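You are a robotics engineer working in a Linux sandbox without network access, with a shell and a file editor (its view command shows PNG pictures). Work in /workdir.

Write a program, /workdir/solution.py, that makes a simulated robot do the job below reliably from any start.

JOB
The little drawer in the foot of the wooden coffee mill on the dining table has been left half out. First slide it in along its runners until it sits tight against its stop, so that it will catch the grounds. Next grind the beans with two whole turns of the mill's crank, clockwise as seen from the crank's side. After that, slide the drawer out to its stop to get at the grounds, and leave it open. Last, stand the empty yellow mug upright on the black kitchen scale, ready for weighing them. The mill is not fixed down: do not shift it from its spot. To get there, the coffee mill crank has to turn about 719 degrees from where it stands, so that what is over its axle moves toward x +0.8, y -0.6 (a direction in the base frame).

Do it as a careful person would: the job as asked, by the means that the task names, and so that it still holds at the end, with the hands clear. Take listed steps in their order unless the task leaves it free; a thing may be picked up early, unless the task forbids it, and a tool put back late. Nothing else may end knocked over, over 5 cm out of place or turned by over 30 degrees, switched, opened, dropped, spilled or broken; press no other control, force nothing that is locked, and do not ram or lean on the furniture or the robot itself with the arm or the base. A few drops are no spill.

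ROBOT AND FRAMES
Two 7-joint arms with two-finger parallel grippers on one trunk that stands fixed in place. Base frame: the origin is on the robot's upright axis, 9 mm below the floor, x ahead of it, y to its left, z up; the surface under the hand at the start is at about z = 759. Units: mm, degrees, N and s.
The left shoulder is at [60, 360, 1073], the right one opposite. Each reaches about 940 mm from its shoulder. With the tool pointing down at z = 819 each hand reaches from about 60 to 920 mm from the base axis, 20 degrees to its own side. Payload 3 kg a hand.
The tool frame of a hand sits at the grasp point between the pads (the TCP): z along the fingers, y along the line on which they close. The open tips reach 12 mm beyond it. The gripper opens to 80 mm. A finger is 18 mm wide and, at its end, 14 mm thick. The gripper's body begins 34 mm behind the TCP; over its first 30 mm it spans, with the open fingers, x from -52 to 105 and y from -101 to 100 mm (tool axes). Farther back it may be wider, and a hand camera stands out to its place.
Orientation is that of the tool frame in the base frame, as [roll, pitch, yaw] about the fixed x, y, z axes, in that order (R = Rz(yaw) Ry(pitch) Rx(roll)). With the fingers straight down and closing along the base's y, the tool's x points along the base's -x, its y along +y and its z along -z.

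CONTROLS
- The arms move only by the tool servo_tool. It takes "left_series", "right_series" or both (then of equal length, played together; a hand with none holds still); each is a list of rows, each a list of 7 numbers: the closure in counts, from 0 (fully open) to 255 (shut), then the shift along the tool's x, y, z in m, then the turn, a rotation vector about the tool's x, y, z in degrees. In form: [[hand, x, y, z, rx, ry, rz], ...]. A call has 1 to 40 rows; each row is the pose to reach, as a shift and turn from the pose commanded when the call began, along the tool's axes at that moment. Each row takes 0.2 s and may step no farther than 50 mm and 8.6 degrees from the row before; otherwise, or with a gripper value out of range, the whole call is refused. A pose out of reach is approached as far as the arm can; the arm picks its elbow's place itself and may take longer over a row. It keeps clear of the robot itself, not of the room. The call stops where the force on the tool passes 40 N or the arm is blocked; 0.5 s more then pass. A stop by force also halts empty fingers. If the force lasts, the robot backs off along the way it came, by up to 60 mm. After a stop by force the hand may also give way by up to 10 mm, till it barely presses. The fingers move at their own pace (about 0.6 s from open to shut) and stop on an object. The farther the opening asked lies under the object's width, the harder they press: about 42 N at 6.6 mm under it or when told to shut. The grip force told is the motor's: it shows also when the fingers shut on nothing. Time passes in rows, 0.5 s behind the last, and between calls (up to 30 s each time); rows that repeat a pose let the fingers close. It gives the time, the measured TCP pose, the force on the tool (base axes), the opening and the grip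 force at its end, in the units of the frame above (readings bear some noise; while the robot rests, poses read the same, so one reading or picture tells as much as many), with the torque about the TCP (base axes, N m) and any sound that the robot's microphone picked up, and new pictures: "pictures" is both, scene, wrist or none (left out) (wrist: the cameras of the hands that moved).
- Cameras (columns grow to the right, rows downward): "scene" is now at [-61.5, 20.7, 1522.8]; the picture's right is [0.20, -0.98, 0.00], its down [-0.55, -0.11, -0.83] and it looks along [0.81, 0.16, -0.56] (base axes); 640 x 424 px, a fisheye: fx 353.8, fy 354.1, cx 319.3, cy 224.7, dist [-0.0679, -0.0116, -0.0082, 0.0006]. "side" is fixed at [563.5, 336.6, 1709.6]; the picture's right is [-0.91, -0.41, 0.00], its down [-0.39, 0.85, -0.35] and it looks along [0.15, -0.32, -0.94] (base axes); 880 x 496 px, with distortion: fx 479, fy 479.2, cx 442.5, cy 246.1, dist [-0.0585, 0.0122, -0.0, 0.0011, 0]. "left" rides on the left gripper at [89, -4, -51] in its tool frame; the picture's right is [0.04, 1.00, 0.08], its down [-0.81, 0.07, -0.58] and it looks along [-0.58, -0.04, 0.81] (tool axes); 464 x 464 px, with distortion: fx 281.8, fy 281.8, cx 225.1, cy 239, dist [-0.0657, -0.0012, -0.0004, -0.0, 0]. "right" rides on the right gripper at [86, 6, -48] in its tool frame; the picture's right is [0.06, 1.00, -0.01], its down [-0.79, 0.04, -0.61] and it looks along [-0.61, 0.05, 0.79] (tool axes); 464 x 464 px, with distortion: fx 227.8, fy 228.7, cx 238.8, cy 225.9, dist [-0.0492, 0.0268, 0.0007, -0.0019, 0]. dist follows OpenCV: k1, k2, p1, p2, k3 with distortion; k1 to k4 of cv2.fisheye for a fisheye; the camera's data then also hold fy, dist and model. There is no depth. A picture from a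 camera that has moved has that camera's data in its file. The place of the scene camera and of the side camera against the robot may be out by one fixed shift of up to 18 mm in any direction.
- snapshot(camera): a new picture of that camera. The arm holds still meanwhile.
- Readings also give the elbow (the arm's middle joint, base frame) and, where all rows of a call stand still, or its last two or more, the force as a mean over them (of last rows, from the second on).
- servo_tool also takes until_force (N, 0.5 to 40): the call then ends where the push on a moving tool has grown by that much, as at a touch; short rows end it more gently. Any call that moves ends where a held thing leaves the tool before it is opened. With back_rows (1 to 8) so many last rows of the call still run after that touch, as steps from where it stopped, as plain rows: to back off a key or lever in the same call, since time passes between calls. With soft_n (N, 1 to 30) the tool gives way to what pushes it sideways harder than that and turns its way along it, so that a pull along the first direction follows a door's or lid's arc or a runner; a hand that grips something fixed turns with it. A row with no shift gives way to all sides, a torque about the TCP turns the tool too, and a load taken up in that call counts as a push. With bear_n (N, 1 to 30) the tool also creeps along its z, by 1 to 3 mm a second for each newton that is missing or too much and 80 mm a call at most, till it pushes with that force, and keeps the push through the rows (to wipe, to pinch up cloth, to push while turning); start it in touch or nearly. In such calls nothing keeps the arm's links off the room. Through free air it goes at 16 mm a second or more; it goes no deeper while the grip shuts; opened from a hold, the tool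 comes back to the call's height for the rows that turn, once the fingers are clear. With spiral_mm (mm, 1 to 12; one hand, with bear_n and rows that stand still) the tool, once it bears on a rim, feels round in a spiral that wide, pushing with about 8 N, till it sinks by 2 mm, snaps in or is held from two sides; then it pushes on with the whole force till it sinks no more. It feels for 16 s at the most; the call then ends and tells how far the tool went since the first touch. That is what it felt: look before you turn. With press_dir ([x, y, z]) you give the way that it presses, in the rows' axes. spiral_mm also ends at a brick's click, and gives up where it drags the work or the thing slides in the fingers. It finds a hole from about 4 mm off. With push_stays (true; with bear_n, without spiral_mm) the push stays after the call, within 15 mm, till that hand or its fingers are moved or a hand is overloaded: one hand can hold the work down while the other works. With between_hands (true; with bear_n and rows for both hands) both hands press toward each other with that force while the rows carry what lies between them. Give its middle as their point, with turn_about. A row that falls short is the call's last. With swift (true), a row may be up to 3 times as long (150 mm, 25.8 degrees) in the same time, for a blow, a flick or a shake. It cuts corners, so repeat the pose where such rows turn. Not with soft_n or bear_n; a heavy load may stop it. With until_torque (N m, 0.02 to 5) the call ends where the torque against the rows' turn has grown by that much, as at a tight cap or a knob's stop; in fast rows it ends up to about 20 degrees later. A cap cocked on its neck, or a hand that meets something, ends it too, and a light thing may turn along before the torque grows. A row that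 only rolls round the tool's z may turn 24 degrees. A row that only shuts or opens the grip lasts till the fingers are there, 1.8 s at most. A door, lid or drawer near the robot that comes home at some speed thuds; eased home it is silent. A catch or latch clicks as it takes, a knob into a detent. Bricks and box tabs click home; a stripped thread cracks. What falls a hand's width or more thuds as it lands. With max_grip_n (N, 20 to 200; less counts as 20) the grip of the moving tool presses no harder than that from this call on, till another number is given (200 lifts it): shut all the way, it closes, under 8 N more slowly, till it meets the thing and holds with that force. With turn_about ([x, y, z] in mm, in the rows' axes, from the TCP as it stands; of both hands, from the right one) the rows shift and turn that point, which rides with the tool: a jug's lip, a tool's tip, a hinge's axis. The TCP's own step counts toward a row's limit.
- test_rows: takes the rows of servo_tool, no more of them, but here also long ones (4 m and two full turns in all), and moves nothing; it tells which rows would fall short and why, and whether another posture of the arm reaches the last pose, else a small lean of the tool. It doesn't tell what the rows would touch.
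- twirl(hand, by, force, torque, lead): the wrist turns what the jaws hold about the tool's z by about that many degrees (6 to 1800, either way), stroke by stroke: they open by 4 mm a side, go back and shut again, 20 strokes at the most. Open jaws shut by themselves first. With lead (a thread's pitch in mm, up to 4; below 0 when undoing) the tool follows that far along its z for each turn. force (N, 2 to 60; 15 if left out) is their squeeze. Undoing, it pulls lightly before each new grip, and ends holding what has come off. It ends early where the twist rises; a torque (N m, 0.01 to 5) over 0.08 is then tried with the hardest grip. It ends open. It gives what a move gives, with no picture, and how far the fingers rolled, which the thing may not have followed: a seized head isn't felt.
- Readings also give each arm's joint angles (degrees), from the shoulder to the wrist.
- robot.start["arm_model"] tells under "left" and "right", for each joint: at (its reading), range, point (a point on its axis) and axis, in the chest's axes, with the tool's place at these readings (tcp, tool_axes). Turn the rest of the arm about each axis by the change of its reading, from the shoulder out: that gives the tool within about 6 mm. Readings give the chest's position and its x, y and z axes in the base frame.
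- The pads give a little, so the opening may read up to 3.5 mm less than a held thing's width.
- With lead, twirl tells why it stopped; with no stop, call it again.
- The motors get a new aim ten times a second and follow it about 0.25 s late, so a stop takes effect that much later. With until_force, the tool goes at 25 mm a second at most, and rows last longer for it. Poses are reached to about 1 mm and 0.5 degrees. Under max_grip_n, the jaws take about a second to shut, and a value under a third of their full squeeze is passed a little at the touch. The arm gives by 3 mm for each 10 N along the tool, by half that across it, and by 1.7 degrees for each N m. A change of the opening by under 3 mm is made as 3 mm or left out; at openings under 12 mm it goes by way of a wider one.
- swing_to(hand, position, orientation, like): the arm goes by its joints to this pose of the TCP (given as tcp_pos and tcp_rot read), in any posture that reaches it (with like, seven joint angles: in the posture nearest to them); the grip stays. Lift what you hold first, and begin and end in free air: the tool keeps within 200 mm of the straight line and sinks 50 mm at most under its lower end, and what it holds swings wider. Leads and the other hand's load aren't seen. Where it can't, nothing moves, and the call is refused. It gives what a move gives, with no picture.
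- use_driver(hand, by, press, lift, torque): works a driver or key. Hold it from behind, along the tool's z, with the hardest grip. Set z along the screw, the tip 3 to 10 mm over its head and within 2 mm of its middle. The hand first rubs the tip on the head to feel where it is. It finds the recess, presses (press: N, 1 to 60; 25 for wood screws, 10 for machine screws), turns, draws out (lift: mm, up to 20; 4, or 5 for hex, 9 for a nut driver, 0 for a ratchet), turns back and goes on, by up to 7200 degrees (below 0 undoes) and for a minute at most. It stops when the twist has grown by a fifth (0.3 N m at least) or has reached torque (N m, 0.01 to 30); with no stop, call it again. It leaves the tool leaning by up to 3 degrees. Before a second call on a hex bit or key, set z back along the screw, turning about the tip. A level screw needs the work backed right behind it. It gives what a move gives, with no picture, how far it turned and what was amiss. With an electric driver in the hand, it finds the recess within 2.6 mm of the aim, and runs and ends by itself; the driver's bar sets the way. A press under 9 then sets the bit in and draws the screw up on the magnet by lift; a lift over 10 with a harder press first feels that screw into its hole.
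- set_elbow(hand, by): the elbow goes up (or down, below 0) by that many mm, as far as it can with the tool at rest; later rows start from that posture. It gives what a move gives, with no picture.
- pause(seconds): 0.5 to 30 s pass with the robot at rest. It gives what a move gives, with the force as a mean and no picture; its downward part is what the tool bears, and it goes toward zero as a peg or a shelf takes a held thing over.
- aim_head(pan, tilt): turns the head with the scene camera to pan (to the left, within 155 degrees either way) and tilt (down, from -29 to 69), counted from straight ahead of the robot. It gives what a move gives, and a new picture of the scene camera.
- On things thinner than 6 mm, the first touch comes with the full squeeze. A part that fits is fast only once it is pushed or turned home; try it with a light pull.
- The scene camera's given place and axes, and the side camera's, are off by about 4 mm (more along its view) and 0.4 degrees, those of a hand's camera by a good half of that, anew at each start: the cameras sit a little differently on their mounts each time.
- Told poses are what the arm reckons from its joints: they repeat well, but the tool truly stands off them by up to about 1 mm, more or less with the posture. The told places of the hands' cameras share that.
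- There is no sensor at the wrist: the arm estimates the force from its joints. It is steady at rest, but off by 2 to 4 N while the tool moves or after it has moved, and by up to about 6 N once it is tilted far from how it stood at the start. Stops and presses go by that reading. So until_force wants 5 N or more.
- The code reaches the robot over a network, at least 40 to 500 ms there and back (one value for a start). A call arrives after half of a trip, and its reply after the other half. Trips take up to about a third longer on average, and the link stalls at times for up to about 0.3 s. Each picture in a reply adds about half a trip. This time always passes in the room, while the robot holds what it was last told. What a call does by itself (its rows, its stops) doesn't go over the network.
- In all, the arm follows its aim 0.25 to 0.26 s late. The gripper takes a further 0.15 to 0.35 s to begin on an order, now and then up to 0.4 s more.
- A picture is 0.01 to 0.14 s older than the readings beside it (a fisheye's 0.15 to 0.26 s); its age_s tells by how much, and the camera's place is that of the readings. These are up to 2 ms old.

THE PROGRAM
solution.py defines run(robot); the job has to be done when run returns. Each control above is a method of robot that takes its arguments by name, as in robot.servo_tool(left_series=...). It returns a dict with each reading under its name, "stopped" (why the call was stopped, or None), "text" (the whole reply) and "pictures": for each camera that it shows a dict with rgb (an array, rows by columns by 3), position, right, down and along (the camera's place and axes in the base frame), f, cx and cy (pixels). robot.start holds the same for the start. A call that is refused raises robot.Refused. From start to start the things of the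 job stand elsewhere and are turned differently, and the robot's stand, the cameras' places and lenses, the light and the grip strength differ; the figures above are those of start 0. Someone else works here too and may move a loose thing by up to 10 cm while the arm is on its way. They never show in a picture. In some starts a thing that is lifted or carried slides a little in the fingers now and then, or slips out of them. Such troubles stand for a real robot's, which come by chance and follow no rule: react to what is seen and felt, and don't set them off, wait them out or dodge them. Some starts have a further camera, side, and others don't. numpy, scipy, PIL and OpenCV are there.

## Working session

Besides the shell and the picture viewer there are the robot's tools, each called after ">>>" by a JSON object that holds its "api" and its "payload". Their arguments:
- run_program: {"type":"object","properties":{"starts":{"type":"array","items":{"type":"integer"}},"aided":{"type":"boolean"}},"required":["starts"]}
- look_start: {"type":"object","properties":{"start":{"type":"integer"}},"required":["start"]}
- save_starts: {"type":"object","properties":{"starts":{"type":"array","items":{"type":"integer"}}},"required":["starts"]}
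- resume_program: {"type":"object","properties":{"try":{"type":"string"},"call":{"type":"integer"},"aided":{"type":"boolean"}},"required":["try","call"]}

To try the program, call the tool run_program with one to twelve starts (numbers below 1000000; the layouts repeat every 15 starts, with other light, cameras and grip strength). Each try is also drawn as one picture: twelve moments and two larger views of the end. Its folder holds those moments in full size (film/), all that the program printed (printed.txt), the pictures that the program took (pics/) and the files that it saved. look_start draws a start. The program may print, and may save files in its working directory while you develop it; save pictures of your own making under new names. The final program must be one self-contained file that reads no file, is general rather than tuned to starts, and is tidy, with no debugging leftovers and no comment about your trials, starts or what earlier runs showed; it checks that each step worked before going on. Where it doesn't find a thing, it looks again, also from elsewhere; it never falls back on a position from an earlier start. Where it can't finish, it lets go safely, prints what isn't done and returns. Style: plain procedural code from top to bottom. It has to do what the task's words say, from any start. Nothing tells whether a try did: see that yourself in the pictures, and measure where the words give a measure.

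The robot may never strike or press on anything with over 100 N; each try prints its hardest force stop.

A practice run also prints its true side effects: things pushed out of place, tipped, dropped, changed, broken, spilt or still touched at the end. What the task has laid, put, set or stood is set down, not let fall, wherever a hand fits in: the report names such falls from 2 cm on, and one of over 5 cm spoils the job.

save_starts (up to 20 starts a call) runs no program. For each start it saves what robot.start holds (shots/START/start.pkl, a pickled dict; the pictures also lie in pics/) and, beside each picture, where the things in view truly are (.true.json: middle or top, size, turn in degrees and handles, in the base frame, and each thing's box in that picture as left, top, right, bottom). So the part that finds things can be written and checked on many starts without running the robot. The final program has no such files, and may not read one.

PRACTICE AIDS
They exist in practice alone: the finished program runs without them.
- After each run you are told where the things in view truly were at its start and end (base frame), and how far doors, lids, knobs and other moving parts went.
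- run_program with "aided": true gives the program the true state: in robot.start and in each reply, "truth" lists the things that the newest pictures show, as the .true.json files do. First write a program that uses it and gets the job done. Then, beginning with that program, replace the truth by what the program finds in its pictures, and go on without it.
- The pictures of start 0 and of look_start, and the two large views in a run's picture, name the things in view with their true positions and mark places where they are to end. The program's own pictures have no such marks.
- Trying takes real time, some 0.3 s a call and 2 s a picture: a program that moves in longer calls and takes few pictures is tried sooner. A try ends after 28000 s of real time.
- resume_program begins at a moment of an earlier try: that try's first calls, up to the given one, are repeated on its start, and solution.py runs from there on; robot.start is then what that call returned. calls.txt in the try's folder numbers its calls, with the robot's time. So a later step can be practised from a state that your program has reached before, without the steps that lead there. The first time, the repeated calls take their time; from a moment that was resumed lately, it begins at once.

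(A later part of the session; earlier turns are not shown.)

```bash
cd /workdir && ls && ls runs && wc -l src/* && cat dev/build.sh && cat src/a_head.py src/b_vision.py
```

```text
dev
pics
runs
shots
solution.py
src
start0
002_start0
003_start0
004_start3
005_start12
006_start12
007_start12
008_start12
009_start15
009_start16
009_start17
009_start18
009_start19
009_start20
009_start21
009_start22
010_start23
010_start24
010_start25
010_start26
010_start27
010_start28
010_start29
011_start12
011_start4
012_start1
012_start7
012_start9
013_start2
013_start3
013_start5
013_start6
013_start8
013_start9
   35 src/a_head.py
  351 src/b_vision.py
  205 src/c_motion.py
   51 src/d_mill.py
  134 src/e_mug.py
  201 src/f_steps.py
   26 src/z_run.py
 1003 total
#!/bin/sh
# build.sh dev|final
cd /workdir
if [ "$1" = final ]; then cat src/[a-z]_*.py | grep -v '^ *DBG(' > solution.py; else cat src/[a-z]_*.py dev/dbg.py $2 > solution.py; fi
python3 -m py_compile solution.py && wc -l solution.py; rm -rf __pycache__
"""Shut the coffee mill's drawer, crank two turns, open the drawer, stand the mug on the scale.

The mill, the mug and the scale are found by fitting wire models to the pictures. Each has its own
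frame: the origin lies on the table under its middle and Z points up. The mill's X is the way its
drawer comes out and its Y the crank's side; the mug's X points to its handle; the scale's X points
away from its display. Units are mm, degrees and N.
"""
import contextlib

import cv2
import numpy as np
from scipy import ndimage
from scipy.spatial import cKDTree
from scipy.spatial.transform import Rotation

UP = np.array([0.0, 0.0, 1.0])
OTHER = {"left": "right", "right": "left"}
SHOULDER = {"left": np.array([60.0, 360.0, 1073.0]), "right": np.array([60.0, -360.0, 1073.0])}
PARKED = {"left": np.array([450.0, 480.0, 1100.0]), "right": np.array([450.0, -480.0, 1100.0])}
HEAD_AHEAD = (0, 40)
TABLE_GUESS = 750.0
MOUNT_SPREAD = (1.7, 1.7, 2.3, 0.22, 0.22, 0.22)
MAP_STEP = 5
DRAWER_TRAVEL = 65
PAN = (18, 0, 18)
FAIR_MATCH = {"mill": 0.27, "mug": 0.27, "scale": 0.42}
SURE_MATCH = {"mill": 0.42, "mug": 0.5, "scale": 0.62}

READINGS = {}
OPENING = {"left": 80.0, "right": 80.0}
LENS = {}
PARKED_POSTURE = {}
MOUNT = {camera: np.zeros(6) for camera in ("left", "right", "scene")}
WORLD = {}


# ---------------------------------------------------------------- shapes

def unit(v):
    return v / np.linalg.norm(v, axis=-1, keepdims=True)


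def lack(value, wanted):
    return np.maximum(wanted - value, 0)


def heading(degrees):
    a = np.radians(degrees)
    return np.stack([np.cos(a), np.sin(a), np.zeros_like(a)], -1)


def bearing(v):
    return np.degrees(np.arctan2(v[..., 1], v[..., 0]))


def wrapped(degrees):
    return (degrees + 180) % 360 - 180


def foot(thing):
    return np.array([thing["x"], thing["y"], thing["z"]])


def axes(thing):
    return np.array([heading(thing["yaw"]), heading(thing["yaw"] + 90), UP])


def to_base(thing, points):
    return foot(thing) + thing["size"] * np.asarray(points, float) @ axes(thing)


def to_thing(thing, points):
    return (points - foot(thing)) @ axes(thing).T / thing["size"]


def crank_grip(angle):
    """Where the crank's grip stands in the mill's X-Z plane; the angle grows clockwise."""
    return np.array([-50 * np.cos(np.radians(angle)), 0, 95 - 50 * np.sin(np.radians(angle))])


def solids(thing):
    """The thing's parts: (part, "box", low, high) or (part, "cone" / "rod", end, end, radius, radius)."""
    if thing["kind"] == "scale":
        return [("body", "box", (-109, -85, 0), (109, 85, 18))]
    if thing["kind"] == "mug":
        loop = [(39, 0, 76), (60.5, 0, 78), (71, 0, 65), (70, 0, 39), (57, 0, 24.5), (38, 0, 22)]
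        return [("body", "cone", (0, 0, 0), (0, 0, 92), 37.4, 39.2)] + [
            ("handle", "rod", a, b, 5.2, 5.2) for a, b in zip(loop, loop[1:])]
    out = thing["drawer"]
    x, _, z = crank_grip(thing["crank"])
    return [("body", "box", (-59, -59, 0), (59, 59, 12)),
            ("body", "box", (-49.3, -49.3, 12), (49.3, 49.3, 125.7)),
            ("body", "cone", (0, 0, 125.7), (0, 0, 170.2), 16.5, 49.3),
            ("body", "cone", (0, 49, 95), (0, 62.4, 95), 7, 7),
            ("drawer", "box", (out - 20, -38.8, 13), (out + 49.3, 38.8, 54)),
            ("drawer", "cone", (out + 49.3, 0, 34.3), (out + 71.2, 0, 34.3), 5.4, 5.4),
            ("crank", "rod", (0, 58.5, 95), (x, 58.5, z), 3.6, 3.6),
            ("crank", "cone", (x, 60.5, z), (x, 91.4, z), 8.3, 8.3)]


def segment(a, b, count):
    """Edge samples: each row holds a point and the edge's direction there."""
    a, b = np.asarray(a, float), np.asarray(b, float)
    share = (np.arange(count)[:, None] + 0.5) / count
    return np.hstack([a + (b - a) * share, np.tile(unit(b - a), (count, 1))])


def circle(centre, axis, radius):
    first = unit(np.cross(axis, [0.6, 0.5, 0.62]))
    second = np.cross(axis, first)
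    a = np.linspace(0, 2 * np.pi, int(8 + radius * 0.8), endpoint=False)[:, None]
    return np.hstack([centre + radius * (first * np.cos(a) + second * np.sin(a)),
                      second * np.cos(a) - first * np.sin(a)])


def solid_edges(solid, eye):
    shape, a, b = solid[1], np.array(solid[2], float), np.array(solid[3], float)
    if shape == "box":
        corners = [np.where([i & 1, i & 2, i & 4], b, a) for i in range(8)]
        return [segment(corners[i], corners[i + step], int((b - a)[axis] / 11 + 1.5))
                for axis, step in enumerate((1, 2, 4)) for i in range(8) if not i & step]
    radius_a, radius_b = solid[4:]
    axis = unit(b - a)
    height = (eye - a) @ axis
    toward = eye - a - height * axis
    radius_at_eye = radius_a + (radius_b - radius_a) * height / np.linalg.norm(b - a)
    cos = np.clip(radius_at_eye / np.linalg.norm(toward), -1, 1)
    edges = []
    for side in (1, -1):
        outward = cos * unit(toward) + side * np.sqrt(1 - cos ** 2) * np.cross(axis, unit(toward))
        edges.append(segment(a + radius_a * outward, b + radius_b * outward, 6))
    if shape == "cone":
        edges += [circle(a, axis, radius_a), circle(b, axis, radius_b)]
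    return edges


def edges_of(thing, eye, part=None):
    """Edge samples of the thing, or of one part of it, in its own frame."""
    if thing["kind"] == "scale":
        rim = [((-95, y, 18), (95, y, 18)) for y in (-84.6, 84.6)] + [((x, -70, 18), (x, 70, 18)) for x in (-109, 109)]
        display = [(-97.6, -30.2, 18), (-73, -30.2, 18), (-73, 30.2, 18), (-97.6, 30.2, 18)]
        return np.vstack([segment(a, b, 16) for a, b in rim]
                         + [segment(display[i - 1], display[i], 8) for i in range(4)])
    edges = [edge for solid in solids(thing) if part in (None, solid[0]) for edge in solid_edges(solid, eye)]
    if thing["kind"] == "mug" and part is None:
        edges.append(circle(92 * UP, UP, 35.8))
    return np.vstack(edges)


def distance_to(solid, points):
    """How far the points lie outside the solid (below 0: inside)."""
    a, b = np.array(solid[2], float), np.array(solid[3], float)
    if solid[1] == "box":
        beyond = np.maximum(a - points, points - b)
    else:
        length = np.linalg.norm(b - a)
        height = (points - a) @ unit(b - a)
        off_axis = np.sqrt(np.maximum(((points - a) ** 2).sum(-1) - height ** 2, 0))
        radius = np.interp(height, (0, length), solid[4:])
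        beyond = np.stack([off_axis - radius, np.maximum(-height, height - length)], -1)
    return np.linalg.norm(np.maximum(beyond, 0), axis=-1) + np.minimum(beyond.max(-1), 0)


def clearance(thing, points):
    """How far points of the base frame lie from the thing."""
    own = to_thing(thing, points)
    return np.min([distance_to(solid, own) for solid in solids(thing)], 0)


def hidden(thing, points, eye):
    """Which points, in the thing's frame, the thing hides from the eye."""
    rays = points[:, None] + unit(eye - points)[:, None] * np.geomspace(1.5, 190, 30)[:, None]
    return np.any([(distance_to(solid, rays) < -0.6).any(1) for solid in solids(thing)], 0)


# ---------------------------------------------------------------- pictures

def make_view(camera, picture):
    """A picture with the maps that the searches read."""
    rgb = picture["rgb"].astype(np.float32)
    tone = cv2.GaussianBlur(np.sqrt(rgb + 4), (0, 0), 0.8)
    slope = cv2.Sobel(tone, -1, 1, 0, scale=0.125) + 1j * cv2.Sobel(tone, -1, 0, 1, scale=0.125)
    energy = (abs(slope) ** 2).sum(2)
    grain = (slope ** 2).sum(2) / (energy + 5 * np.median(energy) + 0.01)
    grain = cv2.GaussianBlur(np.dstack([grain.real, grain.imag]).astype(np.float32), (0, 0), 1.0)
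    red, green, blue = cv2.split(np.log(cv2.GaussianBlur(rgb, (0, 0), 1.0) + 4))
    colour = np.dstack([(red + green + blue) / 3, blue - (red + green) / 2, green - red])
    return dict(picture, camera=camera, tone=tone, grain=grain, colour=colour)


def camera_pose(view):
    """The camera's place and axes, corrected by what is known of its mount."""
    mount = MOUNT[view["camera"]]
    rows = np.array([view["right"], view["down"], view["along"]], float)
    return view["position"] + mount[:3] @ rows, Rotation.from_rotvec(mount[3:], degrees=True).as_matrix().T @ rows


def project(view, points):
    eye, rows = camera_pose(view)
    q = (points - eye) @ rows.T
    depth = np.maximum(q[..., 2], 1e-3)
    x, y, k = q[..., 0] / depth, q[..., 1] / depth, view["dist"]
    if view["model"] == "fisheye":
        r = np.hypot(x, y) + 1e-9
        t = np.arctan(r)
        gain = t * np.polyval([k[3], k[2], k[1], k[0], 1], t * t) / r
        x, y = x * gain, y * gain
    else:
        r2 = np.minimum(x * x + y * y, 3)
        gain = np.polyval([k[4], k[1], k[0], 1], r2)
        x, y = (x * gain + 2 * k[2] * x * y + k[3] * (r2 + 2 * x * x),
                y * gain + 2 * k[3] * x * y + k[2] * (r2 + 2 * y * y))
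    return np.stack([view["f"] * x + view["cx"], view["fy"] * y + view["cy"]], -1)


def sample(image, pixels, outside=0.0):
    return cv2.remap(image, pixels.astype(np.float32), None, cv2.INTER_LINEAR, borderValue=(outside,) * 3)


def edge_pixels(view, thing):
    eye = to_thing(thing, camera_pose(view)[0])
    return project(view, to_base(thing, edges_of(thing, eye)[:, :3]))


def visible_edges(view, thing, part=None):
    """Edge points in the base frame, their pixels and normals in the picture, and which of them show."""
    eye = to_thing(thing, camera_pose(view)[0])
    edges = edges_of(thing, eye, part)
    points = to_base(thing, edges[:, :3])
    pixels = project(view, points)
    along = unit(project(view, to_base(thing, edges[:, :3] + edges[:, 3:])) - pixels + 1e-9)
    inside = ((pixels > 6) & (pixels < np.array(view["rgb"].shape[1::-1]) - 7)).all(1)
    return points, pixels, along[:, ::-1] * [-1, 1], inside & ~hidden(thing, edges[:, :3], eye)


# ---------------------------------------------------------------- finding and measuring

def grid(centre, reach, step):
    """Points on a level grid about the centre."""
    xs, ys = (np.arange(-(r // step), r // step + 1) * step for r in np.broadcast_to(reach, 2))
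    return centre + np.stack(np.broadcast_arrays(xs[:, None], ys, 0.0), -1)


def colour_match(view, kind, spots):
    """How much the picture's colours at and round each spot speak for this kind of thing standing there."""
    spots = spots.reshape(-1, 1, 3)
    toward = unit((camera_pose(view)[0] - spots) * [1, 1, 0])

    def colours(radii, heights, half_arc=180):
        """Mean light, blueness and greenness on arcs about each spot that face the camera."""
        radius, angle, height = (v.reshape(-1, 1) for v in np.meshgrid(
            radii, np.radians(np.arange(-11, 12, 2) * half_arc / 12), heights))
        outward = toward * np.cos(angle) + np.cross(UP, toward) * np.sin(angle)
        pixels = project(view, spots + radius * outward + height * UP)
        return np.ma.masked_invalid(sample(view["colour"], pixels, np.nan)).mean(1).filled(np.nan).T

    if kind == "mug":  # grey inside a yellow wall
        inside, wall, around = colours((14, 29), 92), colours(38, (20, 50), 55), colours(44, 92)
        score = (2 * inside[1] - wall[1] - around[1] - 4 * lack(0.22, abs(wall[2] - inside[2] + 0.22))
                 - lack(wall[0], inside[0] - 0.8))
    elif kind == "mill":  # darker and redder than the table
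        inside, around = colours(55, (10, 55, 105), 90), colours((100, 120), 0, 140)
        score = around[0] - inside[0] - 3 * lack(around[2] - inside[2], 0.05)
    else:  # darker and greyer than the table
        inside, around = colours((50, 82), 18), colours((115, 135), 0)
        score = around[0] - inside[0] + 2 * np.minimum(inside[1] - around[1], 0.5)
    return np.nan_to_num(score, nan=-9)


def likely_spots(view, kind, centre, reach):
    """The best few places for the thing, going by colour."""
    spots = grid(centre, reach, 7)
    score = colour_match(view, kind, spots).reshape(spots.shape[:2])
    peaks = (score == ndimage.maximum_filter(score, 13)) & (score > max(0.2, 0.5 * score.max()))
    return spots[peaks][np.argsort(-score[peaks])[:3]]


def edge_match(view, thing, part=None, reach=0):
    """How well the picture's edges follow the model's, at the best level shift within reach; and that shift."""
    points, pixels, normals, shows = visible_edges(view, thing, part)
    if not shows.any():
        return 0.0, np.zeros(3)
    points, pixels, (nx, ny) = points[shows], pixels[shows], normals[shows].T
    shifts = grid(np.zeros(3), reach, 2.5).reshape(-1, 3)
    per_mm = np.array([project(view, points + step) - pixels for step in np.eye(3)])
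    grain = sample(view["grain"], pixels + np.tensordot(shifts, per_mm, 1))
    scores = (grain[..., 0] * (nx * nx - ny * ny) + grain[..., 1] * 2 * nx * ny).sum(1) / (len(points) + 12)
    return scores.max(), shifts[scores.argmax()]


def fit(thing, views, spread, cameras=(), reaches=(6, 4, 3, 2, 2)):
    """Least-squares fit of the thing's values named in spread, and of the cameras' mounts, to the edges."""
    thing = dict(thing)
    unknowns = [(thing, key, thing[key], sigma) for key, sigma in spread.items()]
    unknowns += [(MOUNT[camera], i, 0.0, sigma) for camera in cameras for i, sigma in enumerate(MOUNT_SPREAD)]
    for reach in reaches:
        normal_matrix = np.diag([sigma ** -2.0 for *_, sigma in unknowns])
        pull = normal_matrix @ [prior - owner[key] for owner, key, prior, _ in unknowns]
        for view in views:
            _, pixels, normals, shows = visible_edges(view, thing)
            if not shows.any():
                continue
            pixels, normals = pixels[shows], normals[shows]
            steps = np.arange(-reach - 1, reach + 1.01, 0.25)
            profile = sample(view["tone"], pixels[:, None] + normals[:, None] * steps[:, None])
            contrast, steps = np.linalg.norm(profile[:, 8:] - profile[:, :-8], axis=2) / 2, steps[4:-4]
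            best = (contrast * np.exp(-0.5 * (steps / reach) ** 2)).argmax(1)
            error, strength = steps[best], contrast[np.arange(len(best)), best]
            weight = np.minimum(strength / 0.6, 1) * (strength > 0.15) * (abs(error) < reach)
            weight /= 1 + (error / (0.35 * reach)) ** 2
            slopes = []
            for owner, key, _, _ in unknowns:
                owner[key] += 1e-3
                slopes.append(((edge_pixels(view, thing)[shows] - pixels) * normals).sum(1) / 1e-3)
                owner[key] -= 1e-3
            normal_matrix += (slopes * weight) @ np.transpose(slopes)
            pull += (slopes * weight) @ error
        for (owner, key, _, _), change in zip(unknowns, np.linalg.solve(normal_matrix, pull)):
            owner[key] += change
    return thing


def best_value(views, thing, key, values, part):
    """The thing with the value of key at which the part matches the pictures best."""
    return max((dict(thing, **{key: value}) for value in values),
               key=lambda trial: sum(edge_match(view, trial, part)[0] for view in views))


def standing(mug):
    """The mug at the height of what lies under it: the scale or the table."""
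    on_scale = (abs(to_thing(WORLD["scale"], foot(mug))[:2]) < (109, 85)).all()
    return dict(mug, z=WORLD["mill"]["z"] + 18 * on_scale)


def refine(view, thing, **spread):
    """The thing fitted to one picture from a near guess, with how well it matches under "match"."""
    fits = []
    for reaches in ((3, 2, 2), (8, 6, 4, 3, 2)):
        found = fit(thing, [view], dict(x=20, y=20, yaw=10, **spread), reaches=reaches)
        right_colour = True
        if thing["kind"] == "mug":
            found = fit(standing(found), [view], dict(x=20, y=20, **spread), reaches=reaches)
            found = best_value([view], found, "yaw", np.arange(0, 360, 6.0), "handle")
            right_colour = colour_match(view, "mug", foot(found))[0] > 0.4
        fits.append(dict(found, match=edge_match(view, found)[0] * right_colour))
    return max(fits, key=lambda found: found["match"])


def search(view, thing, reach, turn=180, **spread):
    """The best match for the thing within reach, and within turn, of how it is thought to stand."""
    round_thing = thing["kind"] == "mug"
    trials = []
    for x, y, _ in likely_spots(view, thing["kind"], foot(thing), reach):
        for yaw in thing["yaw"] + np.arange(-turn, turn, 120 if round_thing else 5):
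            trial = dict(thing, x=x, y=y, yaw=yaw)
            trial = standing(trial) if round_thing else trial
            match, shift = edge_match(view, trial, reach=25 if round_thing else 50)
            trials.append(dict(trial, x=x + shift[0], y=y + shift[1], match=match))
    trials = [thing] + sorted(trials, key=lambda trial: -trial["match"])[:5]
    return max((refine(view, trial, **spread) for trial in trials), key=lambda trial: trial["match"])


def map_table(view, mill, mug, scale):
    """Maps of how far each cell about the mill lies from the table's front edge and from other things."""
    cells = grid(foot(mill), (450, 750), MAP_STEP)
    slope = np.gradient(sample(view["colour"], project(view, cells))[..., 0])
    table = dict(corner=cells[0, 0], brightening=slope[0])
    angle, distance = (v.ravel() for v in np.meshgrid(np.arange(-30, 30, 0.5), np.arange(90, 440, 2.5)))
    lines = (foot(mill) - (distance[:, None] * heading(angle))[:, None]
             + heading(angle + 90)[:, None] * np.arange(-400, 401, 20)[:, None])
    best = np.median(map_value(table, "brightening", lines), 1).argmax()
    table["edge"] = (cells - foot(mill)) @ heading(angle[best]) + distance[best]

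    known = table["edge"] < 0
    for thing in (mill, mug, scale):
        near = np.linalg.norm(cells - foot(thing), axis=2) < 300
        known[near] |= hidden(thing, to_thing(thing, cells[near]), to_thing(thing, camera_pose(view)[0]))
    apart = ndimage.distance_transform_edt(~known) * MAP_STEP
    outlines = (apart > 30) & (np.hypot(*slope) > np.where(apart < 70, 0.22, 0.1))  # shadows lie close to things
    table["clutter"] = ndimage.distance_transform_edt(~outlines) * MAP_STEP
    return table


def map_value(table, name, points):
    cells = np.moveaxis((points - table["corner"])[..., :2] / MAP_STEP, -1, 0)
    return ndimage.map_coordinates(table[name], cells, order=1, mode="nearest")
```

```bash
cd /workdir && cat src/c_motion.py src/d_mill.py
```

```text
# ---------------------------------------------------------------- moving the hands

def note(reply):
    READINGS.update(reply)
    return reply


def pose(hand):
    turn = Rotation.from_euler("xyz", READINGS[hand + "_tcp_rot"], degrees=True)
    return np.array(READINGS[hand + "_tcp_pos"], float), turn.as_matrix()


def tool(azimuth, tilt):
    """Tool axes: the fingers point down and lean by tilt toward azimuth, the camera trails behind them."""
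    t, ahead = np.radians(tilt), heading(azimuth)
    x, z = -ahead * np.cos(t) - UP * np.sin(t), ahead * np.sin(t) - UP * np.cos(t)
    return np.column_stack([x, np.cross(z, x), z])


def hand_points(hand, turn, opening):
    """Points on the hand, from its TCP: fingers, body, the box behind it and the camera."""
    def block(xs, ys, zs):
        return np.stack(np.meshgrid(xs, ys, zs), -1).reshape(-1, 3)

    half = opening / 2
    points = [block((-9, 9), (-y, y), z) for y, z in ((half + 14, 12), (half + 30, -12), (half + 50, -28))]
    points += [block((-22, 22), np.linspace(-102, 102, 9), (-35, -70)), block(-52, (-22, 22), (-45, -86)),
               block(55, (-20, 20), -55), LENS[hand][0] + block((-12, 12), (-22, 22), 7),
               LENS[hand][0] + block(22, (-22, 22), -10)]
    return np.vstack(points) @ turn.T


def spare_reach(hand, points, turn):
    """How much farther the wrist could go from the shoulder with the TCP at these points."""
    arm = points - 207 * turn[:, 2] - SHOULDER[hand]
    along = arm @ turn[:, 2]
    return 705 - np.hypot(along, np.sqrt((arm ** 2).sum(-1) - along ** 2) - 88)


def servo(robot, hand, steps, **options):
    closure = 255 * (1 - OPENING[hand] / 80)
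    rows = [[float(value) for value in (closure, *step)] for step in steps]
    return note(robot.servo_tool(**{hand + "_series": rows}, **options))["stopped"]


def set_opening(robot, hand, opening):
    OPENING[hand] = opening
    servo(robot, hand, np.zeros((1, 6)))


def follow(robot, hand, points, turn=None, step=40.0, **options):
    """Go in straight lines through the points, at most step mm a row. Gives why it stopped short, if it did."""
    here, now = pose(hand)
    poses = [(here, now)]
    for point in points:
        start, start_turn = poses[-1]
        swing = Rotation.from_matrix(start_turn.T @ (now if turn is None else turn)).as_rotvec()
        rows = int(max(np.linalg.norm(point - start) / step, np.degrees(np.linalg.norm(swing)) / 7.5)) + 1
        poses += [(start + (point - start) * share, start_turn @ Rotation.from_rotvec(swing * share).as_matrix())
                  for share in np.arange(1, rows + 1) / rows]
    for first in range(0, len(poses) - 1, 40):
        origin, frame = poses[first]
        steps = [(*((point - origin) @ frame / 1000), *Rotation.from_matrix(frame.T @ aim).as_rotvec(degrees=True))
                 for point, aim in poses[first + 1:first + 41]]
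        stopped = servo(robot, hand, steps, **options)
        if stopped:
            return stopped
    return None


def go(robot, hand, points, turn=None, step=40.0, **options):
    """Like follow, for ways on which nothing should be met."""
    stopped = follow(robot, hand, points, turn, step, **options)
    if not stopped and np.linalg.norm(pose(hand)[0] - points[-1]) > 3:
        stopped = follow(robot, hand, points[-1:], turn, step, **options)
    if stopped or np.linalg.norm(pose(hand)[0] - points[-1]) > 8:
        raise RuntimeError(f"the {hand} hand didn't get where it should ({stopped or 'out of reach'})")


def travel(robot, hand, point, turn):
    """Go to the point over the top of the things on the table."""
    here = pose(hand)[0]
    above = WORLD["mill"]["z"] + 240
    if here[2] < above - 5:
        go(robot, hand, [np.append(here[:2], above)])
    go(robot, hand, [np.append(point[:2], max(point[2], above))], turn)
    if point[2] < above:
        go(robot, hand, [point], turn, step=20)


def park(robot, *hands):
    """Take the hands off to the sides, with the elbows out of the head's view."""
    for hand in hands:
        if np.linalg.norm(pose(hand)[0] - PARKED[hand]) > 10:
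            travel(robot, hand, PARKED[hand], tool(0, 0))
        joints = [float(angle) for angle in READINGS[hand + "_joint angles"]]
        first = PARKED_POSTURE.setdefault(hand, joints)
        if abs(np.subtract(joints, first)).max() > 20:
            with contextlib.suppress(robot.Refused):
                note(robot.swing_to(hand=hand, position=PARKED[hand].tolist(), orientation=[180, 0, 180], like=first))
            DBG("swung", hand, np.round(joints), np.round(READINGS[hand + "_joint angles"]), np.round(first))


# ---------------------------------------------------------------- looking

def look(robot, camera):
    return make_view(camera, robot.snapshot(camera=camera)["pictures"][camera])


def look_at(robot, hand, target, azimuth, tilt, distance):
    """A picture from the hand's camera that has the target clear of the fingers."""
    place, along = LENS[hand]
    turn = tool(azimuth, tilt)
    point = target - turn @ (place + distance * unit(along + [0.16, 0, 0.11]))
    point += min(spare_reach(hand, point, turn), 0) * 1.2 * unit((point - SHOULDER[hand]) * [1, 1, 0])
    travel(robot, hand, point, turn)
    return look(robot, hand)


def find_with_head(robot, kind, view=None, turn=180, **spread):
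    """Search all within the arms' reach for the thing, turning the head if need be."""
    park(robot, "left", "right")
    for pan, tilt in (HEAD_AHEAD, (-25, 45), (25, 45), (0, 55), (0, 28)):
        if (pan, tilt) != HEAD_AHEAD:
            robot.aim_head(pan=pan, tilt=tilt)
            view = look(robot, "scene")
            robot.aim_head(pan=HEAD_AHEAD[0], tilt=HEAD_AHEAD[1])
        found = search(view or look(robot, "scene"), dict(WORLD[kind], x=700.0, y=0.0), (320, 650), turn, **spread)
        DBG("head", kind, pan, round(found["match"], 2), **{kind: found})
        if found["match"] > FAIR_MATCH[kind]:
            WORLD[kind] = found
            return
    raise RuntimeError(f"can't find the {kind}")


def sight(view, kind, **spread):
    """The thing as the picture shows it, near where it was last seen; None if it isn't there."""
    found = refine(view, WORLD[kind], **spread)
    if found["match"] < SURE_MATCH[kind]:
        found = search(view, WORLD[kind], 140, 45, **spread)
    DBG("sight", kind, view["camera"], round(found["match"], 2), **{kind: found})
    return found if found["match"] > FAIR_MATCH[kind] else None


def shift_of(found):
    """How far a thing just seen stands from where it was known to be."""
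    return np.linalg.norm((foot(found) - foot(WORLD[found["kind"]]))[:2]) if found else np.inf


def nearer_hand(kind):
    return min(SHOULDER, key=lambda hand: np.linalg.norm(foot(WORLD[kind]) - SHOULDER[hand]))


def locate(robot, kind):
    """Look at the mug or the scale from above, and with the head if it isn't there. Gives the hand that saw it."""
    for swing in (0, 25, -25):
        hand, target = nearer_hand(kind), foot(WORLD[kind]) + 50 * UP
        park(robot, OTHER[hand])
        found = sight(look_at(robot, hand, target, bearing(target - SHOULDER[hand]) + swing, 5, 330), kind, size=0.01)
        if found and found["match"] > FAIR_MATCH[kind] + 0.1:
            WORLD[kind] = found
            return hand
        find_with_head(robot, kind)
    raise RuntimeError(f"can't see the {kind} from close by")


def measure_mill(robot):
    """Fit the mill, and the mounts of both hands' cameras, to three pictures from each hand."""
    views = []
    for hand, facing, side in (("right", -90, 1), ("left", -180, -1)):
        for swing, tilt, distance in ((-10, 10, 330), (-35, 15, 260), (15, 30, 260)):
            mill = WORLD["mill"]
            views.append(look_at(robot, hand, foot(mill) + 85 * UP, mill["yaw"] + facing + side * swing, tilt, distance))
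            if len(views) == 1:
                WORLD["mill"] = search(views[0], mill, 140, 30, z=8)
        park(robot, hand)
    mill = fit(WORLD["mill"], views, dict(x=20, y=20, z=20, yaw=5), reaches=(16, 12, 9, 6, 4, 3))
    mill = best_value(views, mill, "drawer", np.arange(0, DRAWER_TRAVEL + 1, 2.0), "drawer")
    mill = best_value(views, mill, "crank", mill["crank"] + np.arange(-180, 180, 4.0), "crank")
    mill = fit(mill, views, dict(x=20, y=20, z=20, yaw=5, drawer=5, crank=5, size=0.03), ("left", "right"))
    matches = [edge_match(view, mill)[0] for view in views]
    DBG("measure", np.round(matches, 2), mill=mill)
    if min(matches) < FAIR_MATCH["mill"] + 0.05:
        raise RuntimeError("the hands' pictures of the mill don't agree")
    WORLD.update(mill=mill, measurement=(dict(mill), views))


def survey(robot):
    """Find everything, measure the mill and the table's height, and map the free table."""
    for mount in MOUNT.values():
        mount[:] = 0
    robot.aim_head(pan=HEAD_AHEAD[0], tilt=HEAD_AHEAD[1])
    find_with_head(robot, "mill", turn=45, z=5)
    measure_mill(robot)
    view = look(robot, "scene")
    seen = sight(view, "mill", z=8)
    if shift_of(seen) > 50:
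        raise RuntimeError("the head and the hands see the mill in different places")
    MOUNT["scene"][:3] = camera_pose(view)[1] @ (foot(WORLD["mill"]) - foot(seen))
    for kind in ("scale", "mug"):
        WORLD[kind]["z"] = WORLD["mill"]["z"]
        find_with_head(robot, kind, view)
    WORLD["table"] = map_table(view, WORLD["mill"], WORLD["mug"], WORLD["scale"])


# ---------------------------------------------------------------- the hands' ways at the mill

def mill_tool(facing, tilt):
    """Tool axes for a hand that faces this way in the mill's frame."""
    return tool(WORLD["mill"]["yaw"] + facing, tilt)


def at_mill(points):
    """Points of a hand's way, from the mill's frame (in true mm) into the base frame."""
    return foot(WORLD["mill"]) + np.asarray(points, float) @ axes(WORLD["mill"])


def hold_way(hand):
    """Tool axes and way by which shut fingers come down on a corner of the mill's top, beside the funnel."""
    way = np.array([44, -38, 125.7]) * WORLD["mill"]["size"] + [[75, -27, 100], [16, -6, 27], [0, 0, 22]]
    return (mill_tool(160, 40), way) if hand == "left" else (mill_tool(-70, 40), way[:, [1, 0, 2]])


def at_knob(out):
    """Where the TCP stands when the fingers' foremost edge is at the end of the knob, with the drawer this far out."""
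    return np.array([71.2 + out, 0, 34.3]) * WORLD["mill"]["size"] + [13.8, 0, 5]


def pushing(angle, gap=0):
    """Where the TCP stands when the shut fingertips, coming from behind, are this gap short of the crank's grip."""
    size = WORLD["mill"]["size"]
    sideways, downward, apart = np.sin(np.radians(angle)), max(np.cos(np.radians(angle)), 0), 8.5 * size + gap
    return (crank_grip(angle) + [0, 85, 0]) * size + [-apart * sideways - 14 * np.tanh(sideways / 0.3), 0,
                                                      apart * downward + 4 + 11 * np.tanh(downward / 0.3)]


def lifting(angle, gap=0):
    """Where the TCP stands when the crank's grip lies this gap over the floor of the hollow between the shut fingers."""
    return (crank_grip(angle) + [0, 86, 0]) * WORLD["mill"]["size"] - (20 + gap) * UP


def crank_stroke(angle, goal):
    """The next stroke from this angle: the hand's way in, round and out, and the angle at which it ends.

    The grip doesn't spin on its pin, so it is never clamped: the fingers push it down and round,
    and lift it through the rising part of the turn, where they can't get behind it.
    """
    phase = (angle - 115) % 360 + 115
    place, end = (lifting, 255) if phase < 240 else (pushing, 490)
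    end = min(angle + end - phase, goal)
    clear = np.array([0, 27, 0])
    return ([place(angle, 6) + clear, place(angle, 6)],
            [place(a) for a in np.linspace(angle, end, int((end - angle) / 5) + 2)],
            [place(end, 5), place(end, 5) + clear], end)
```

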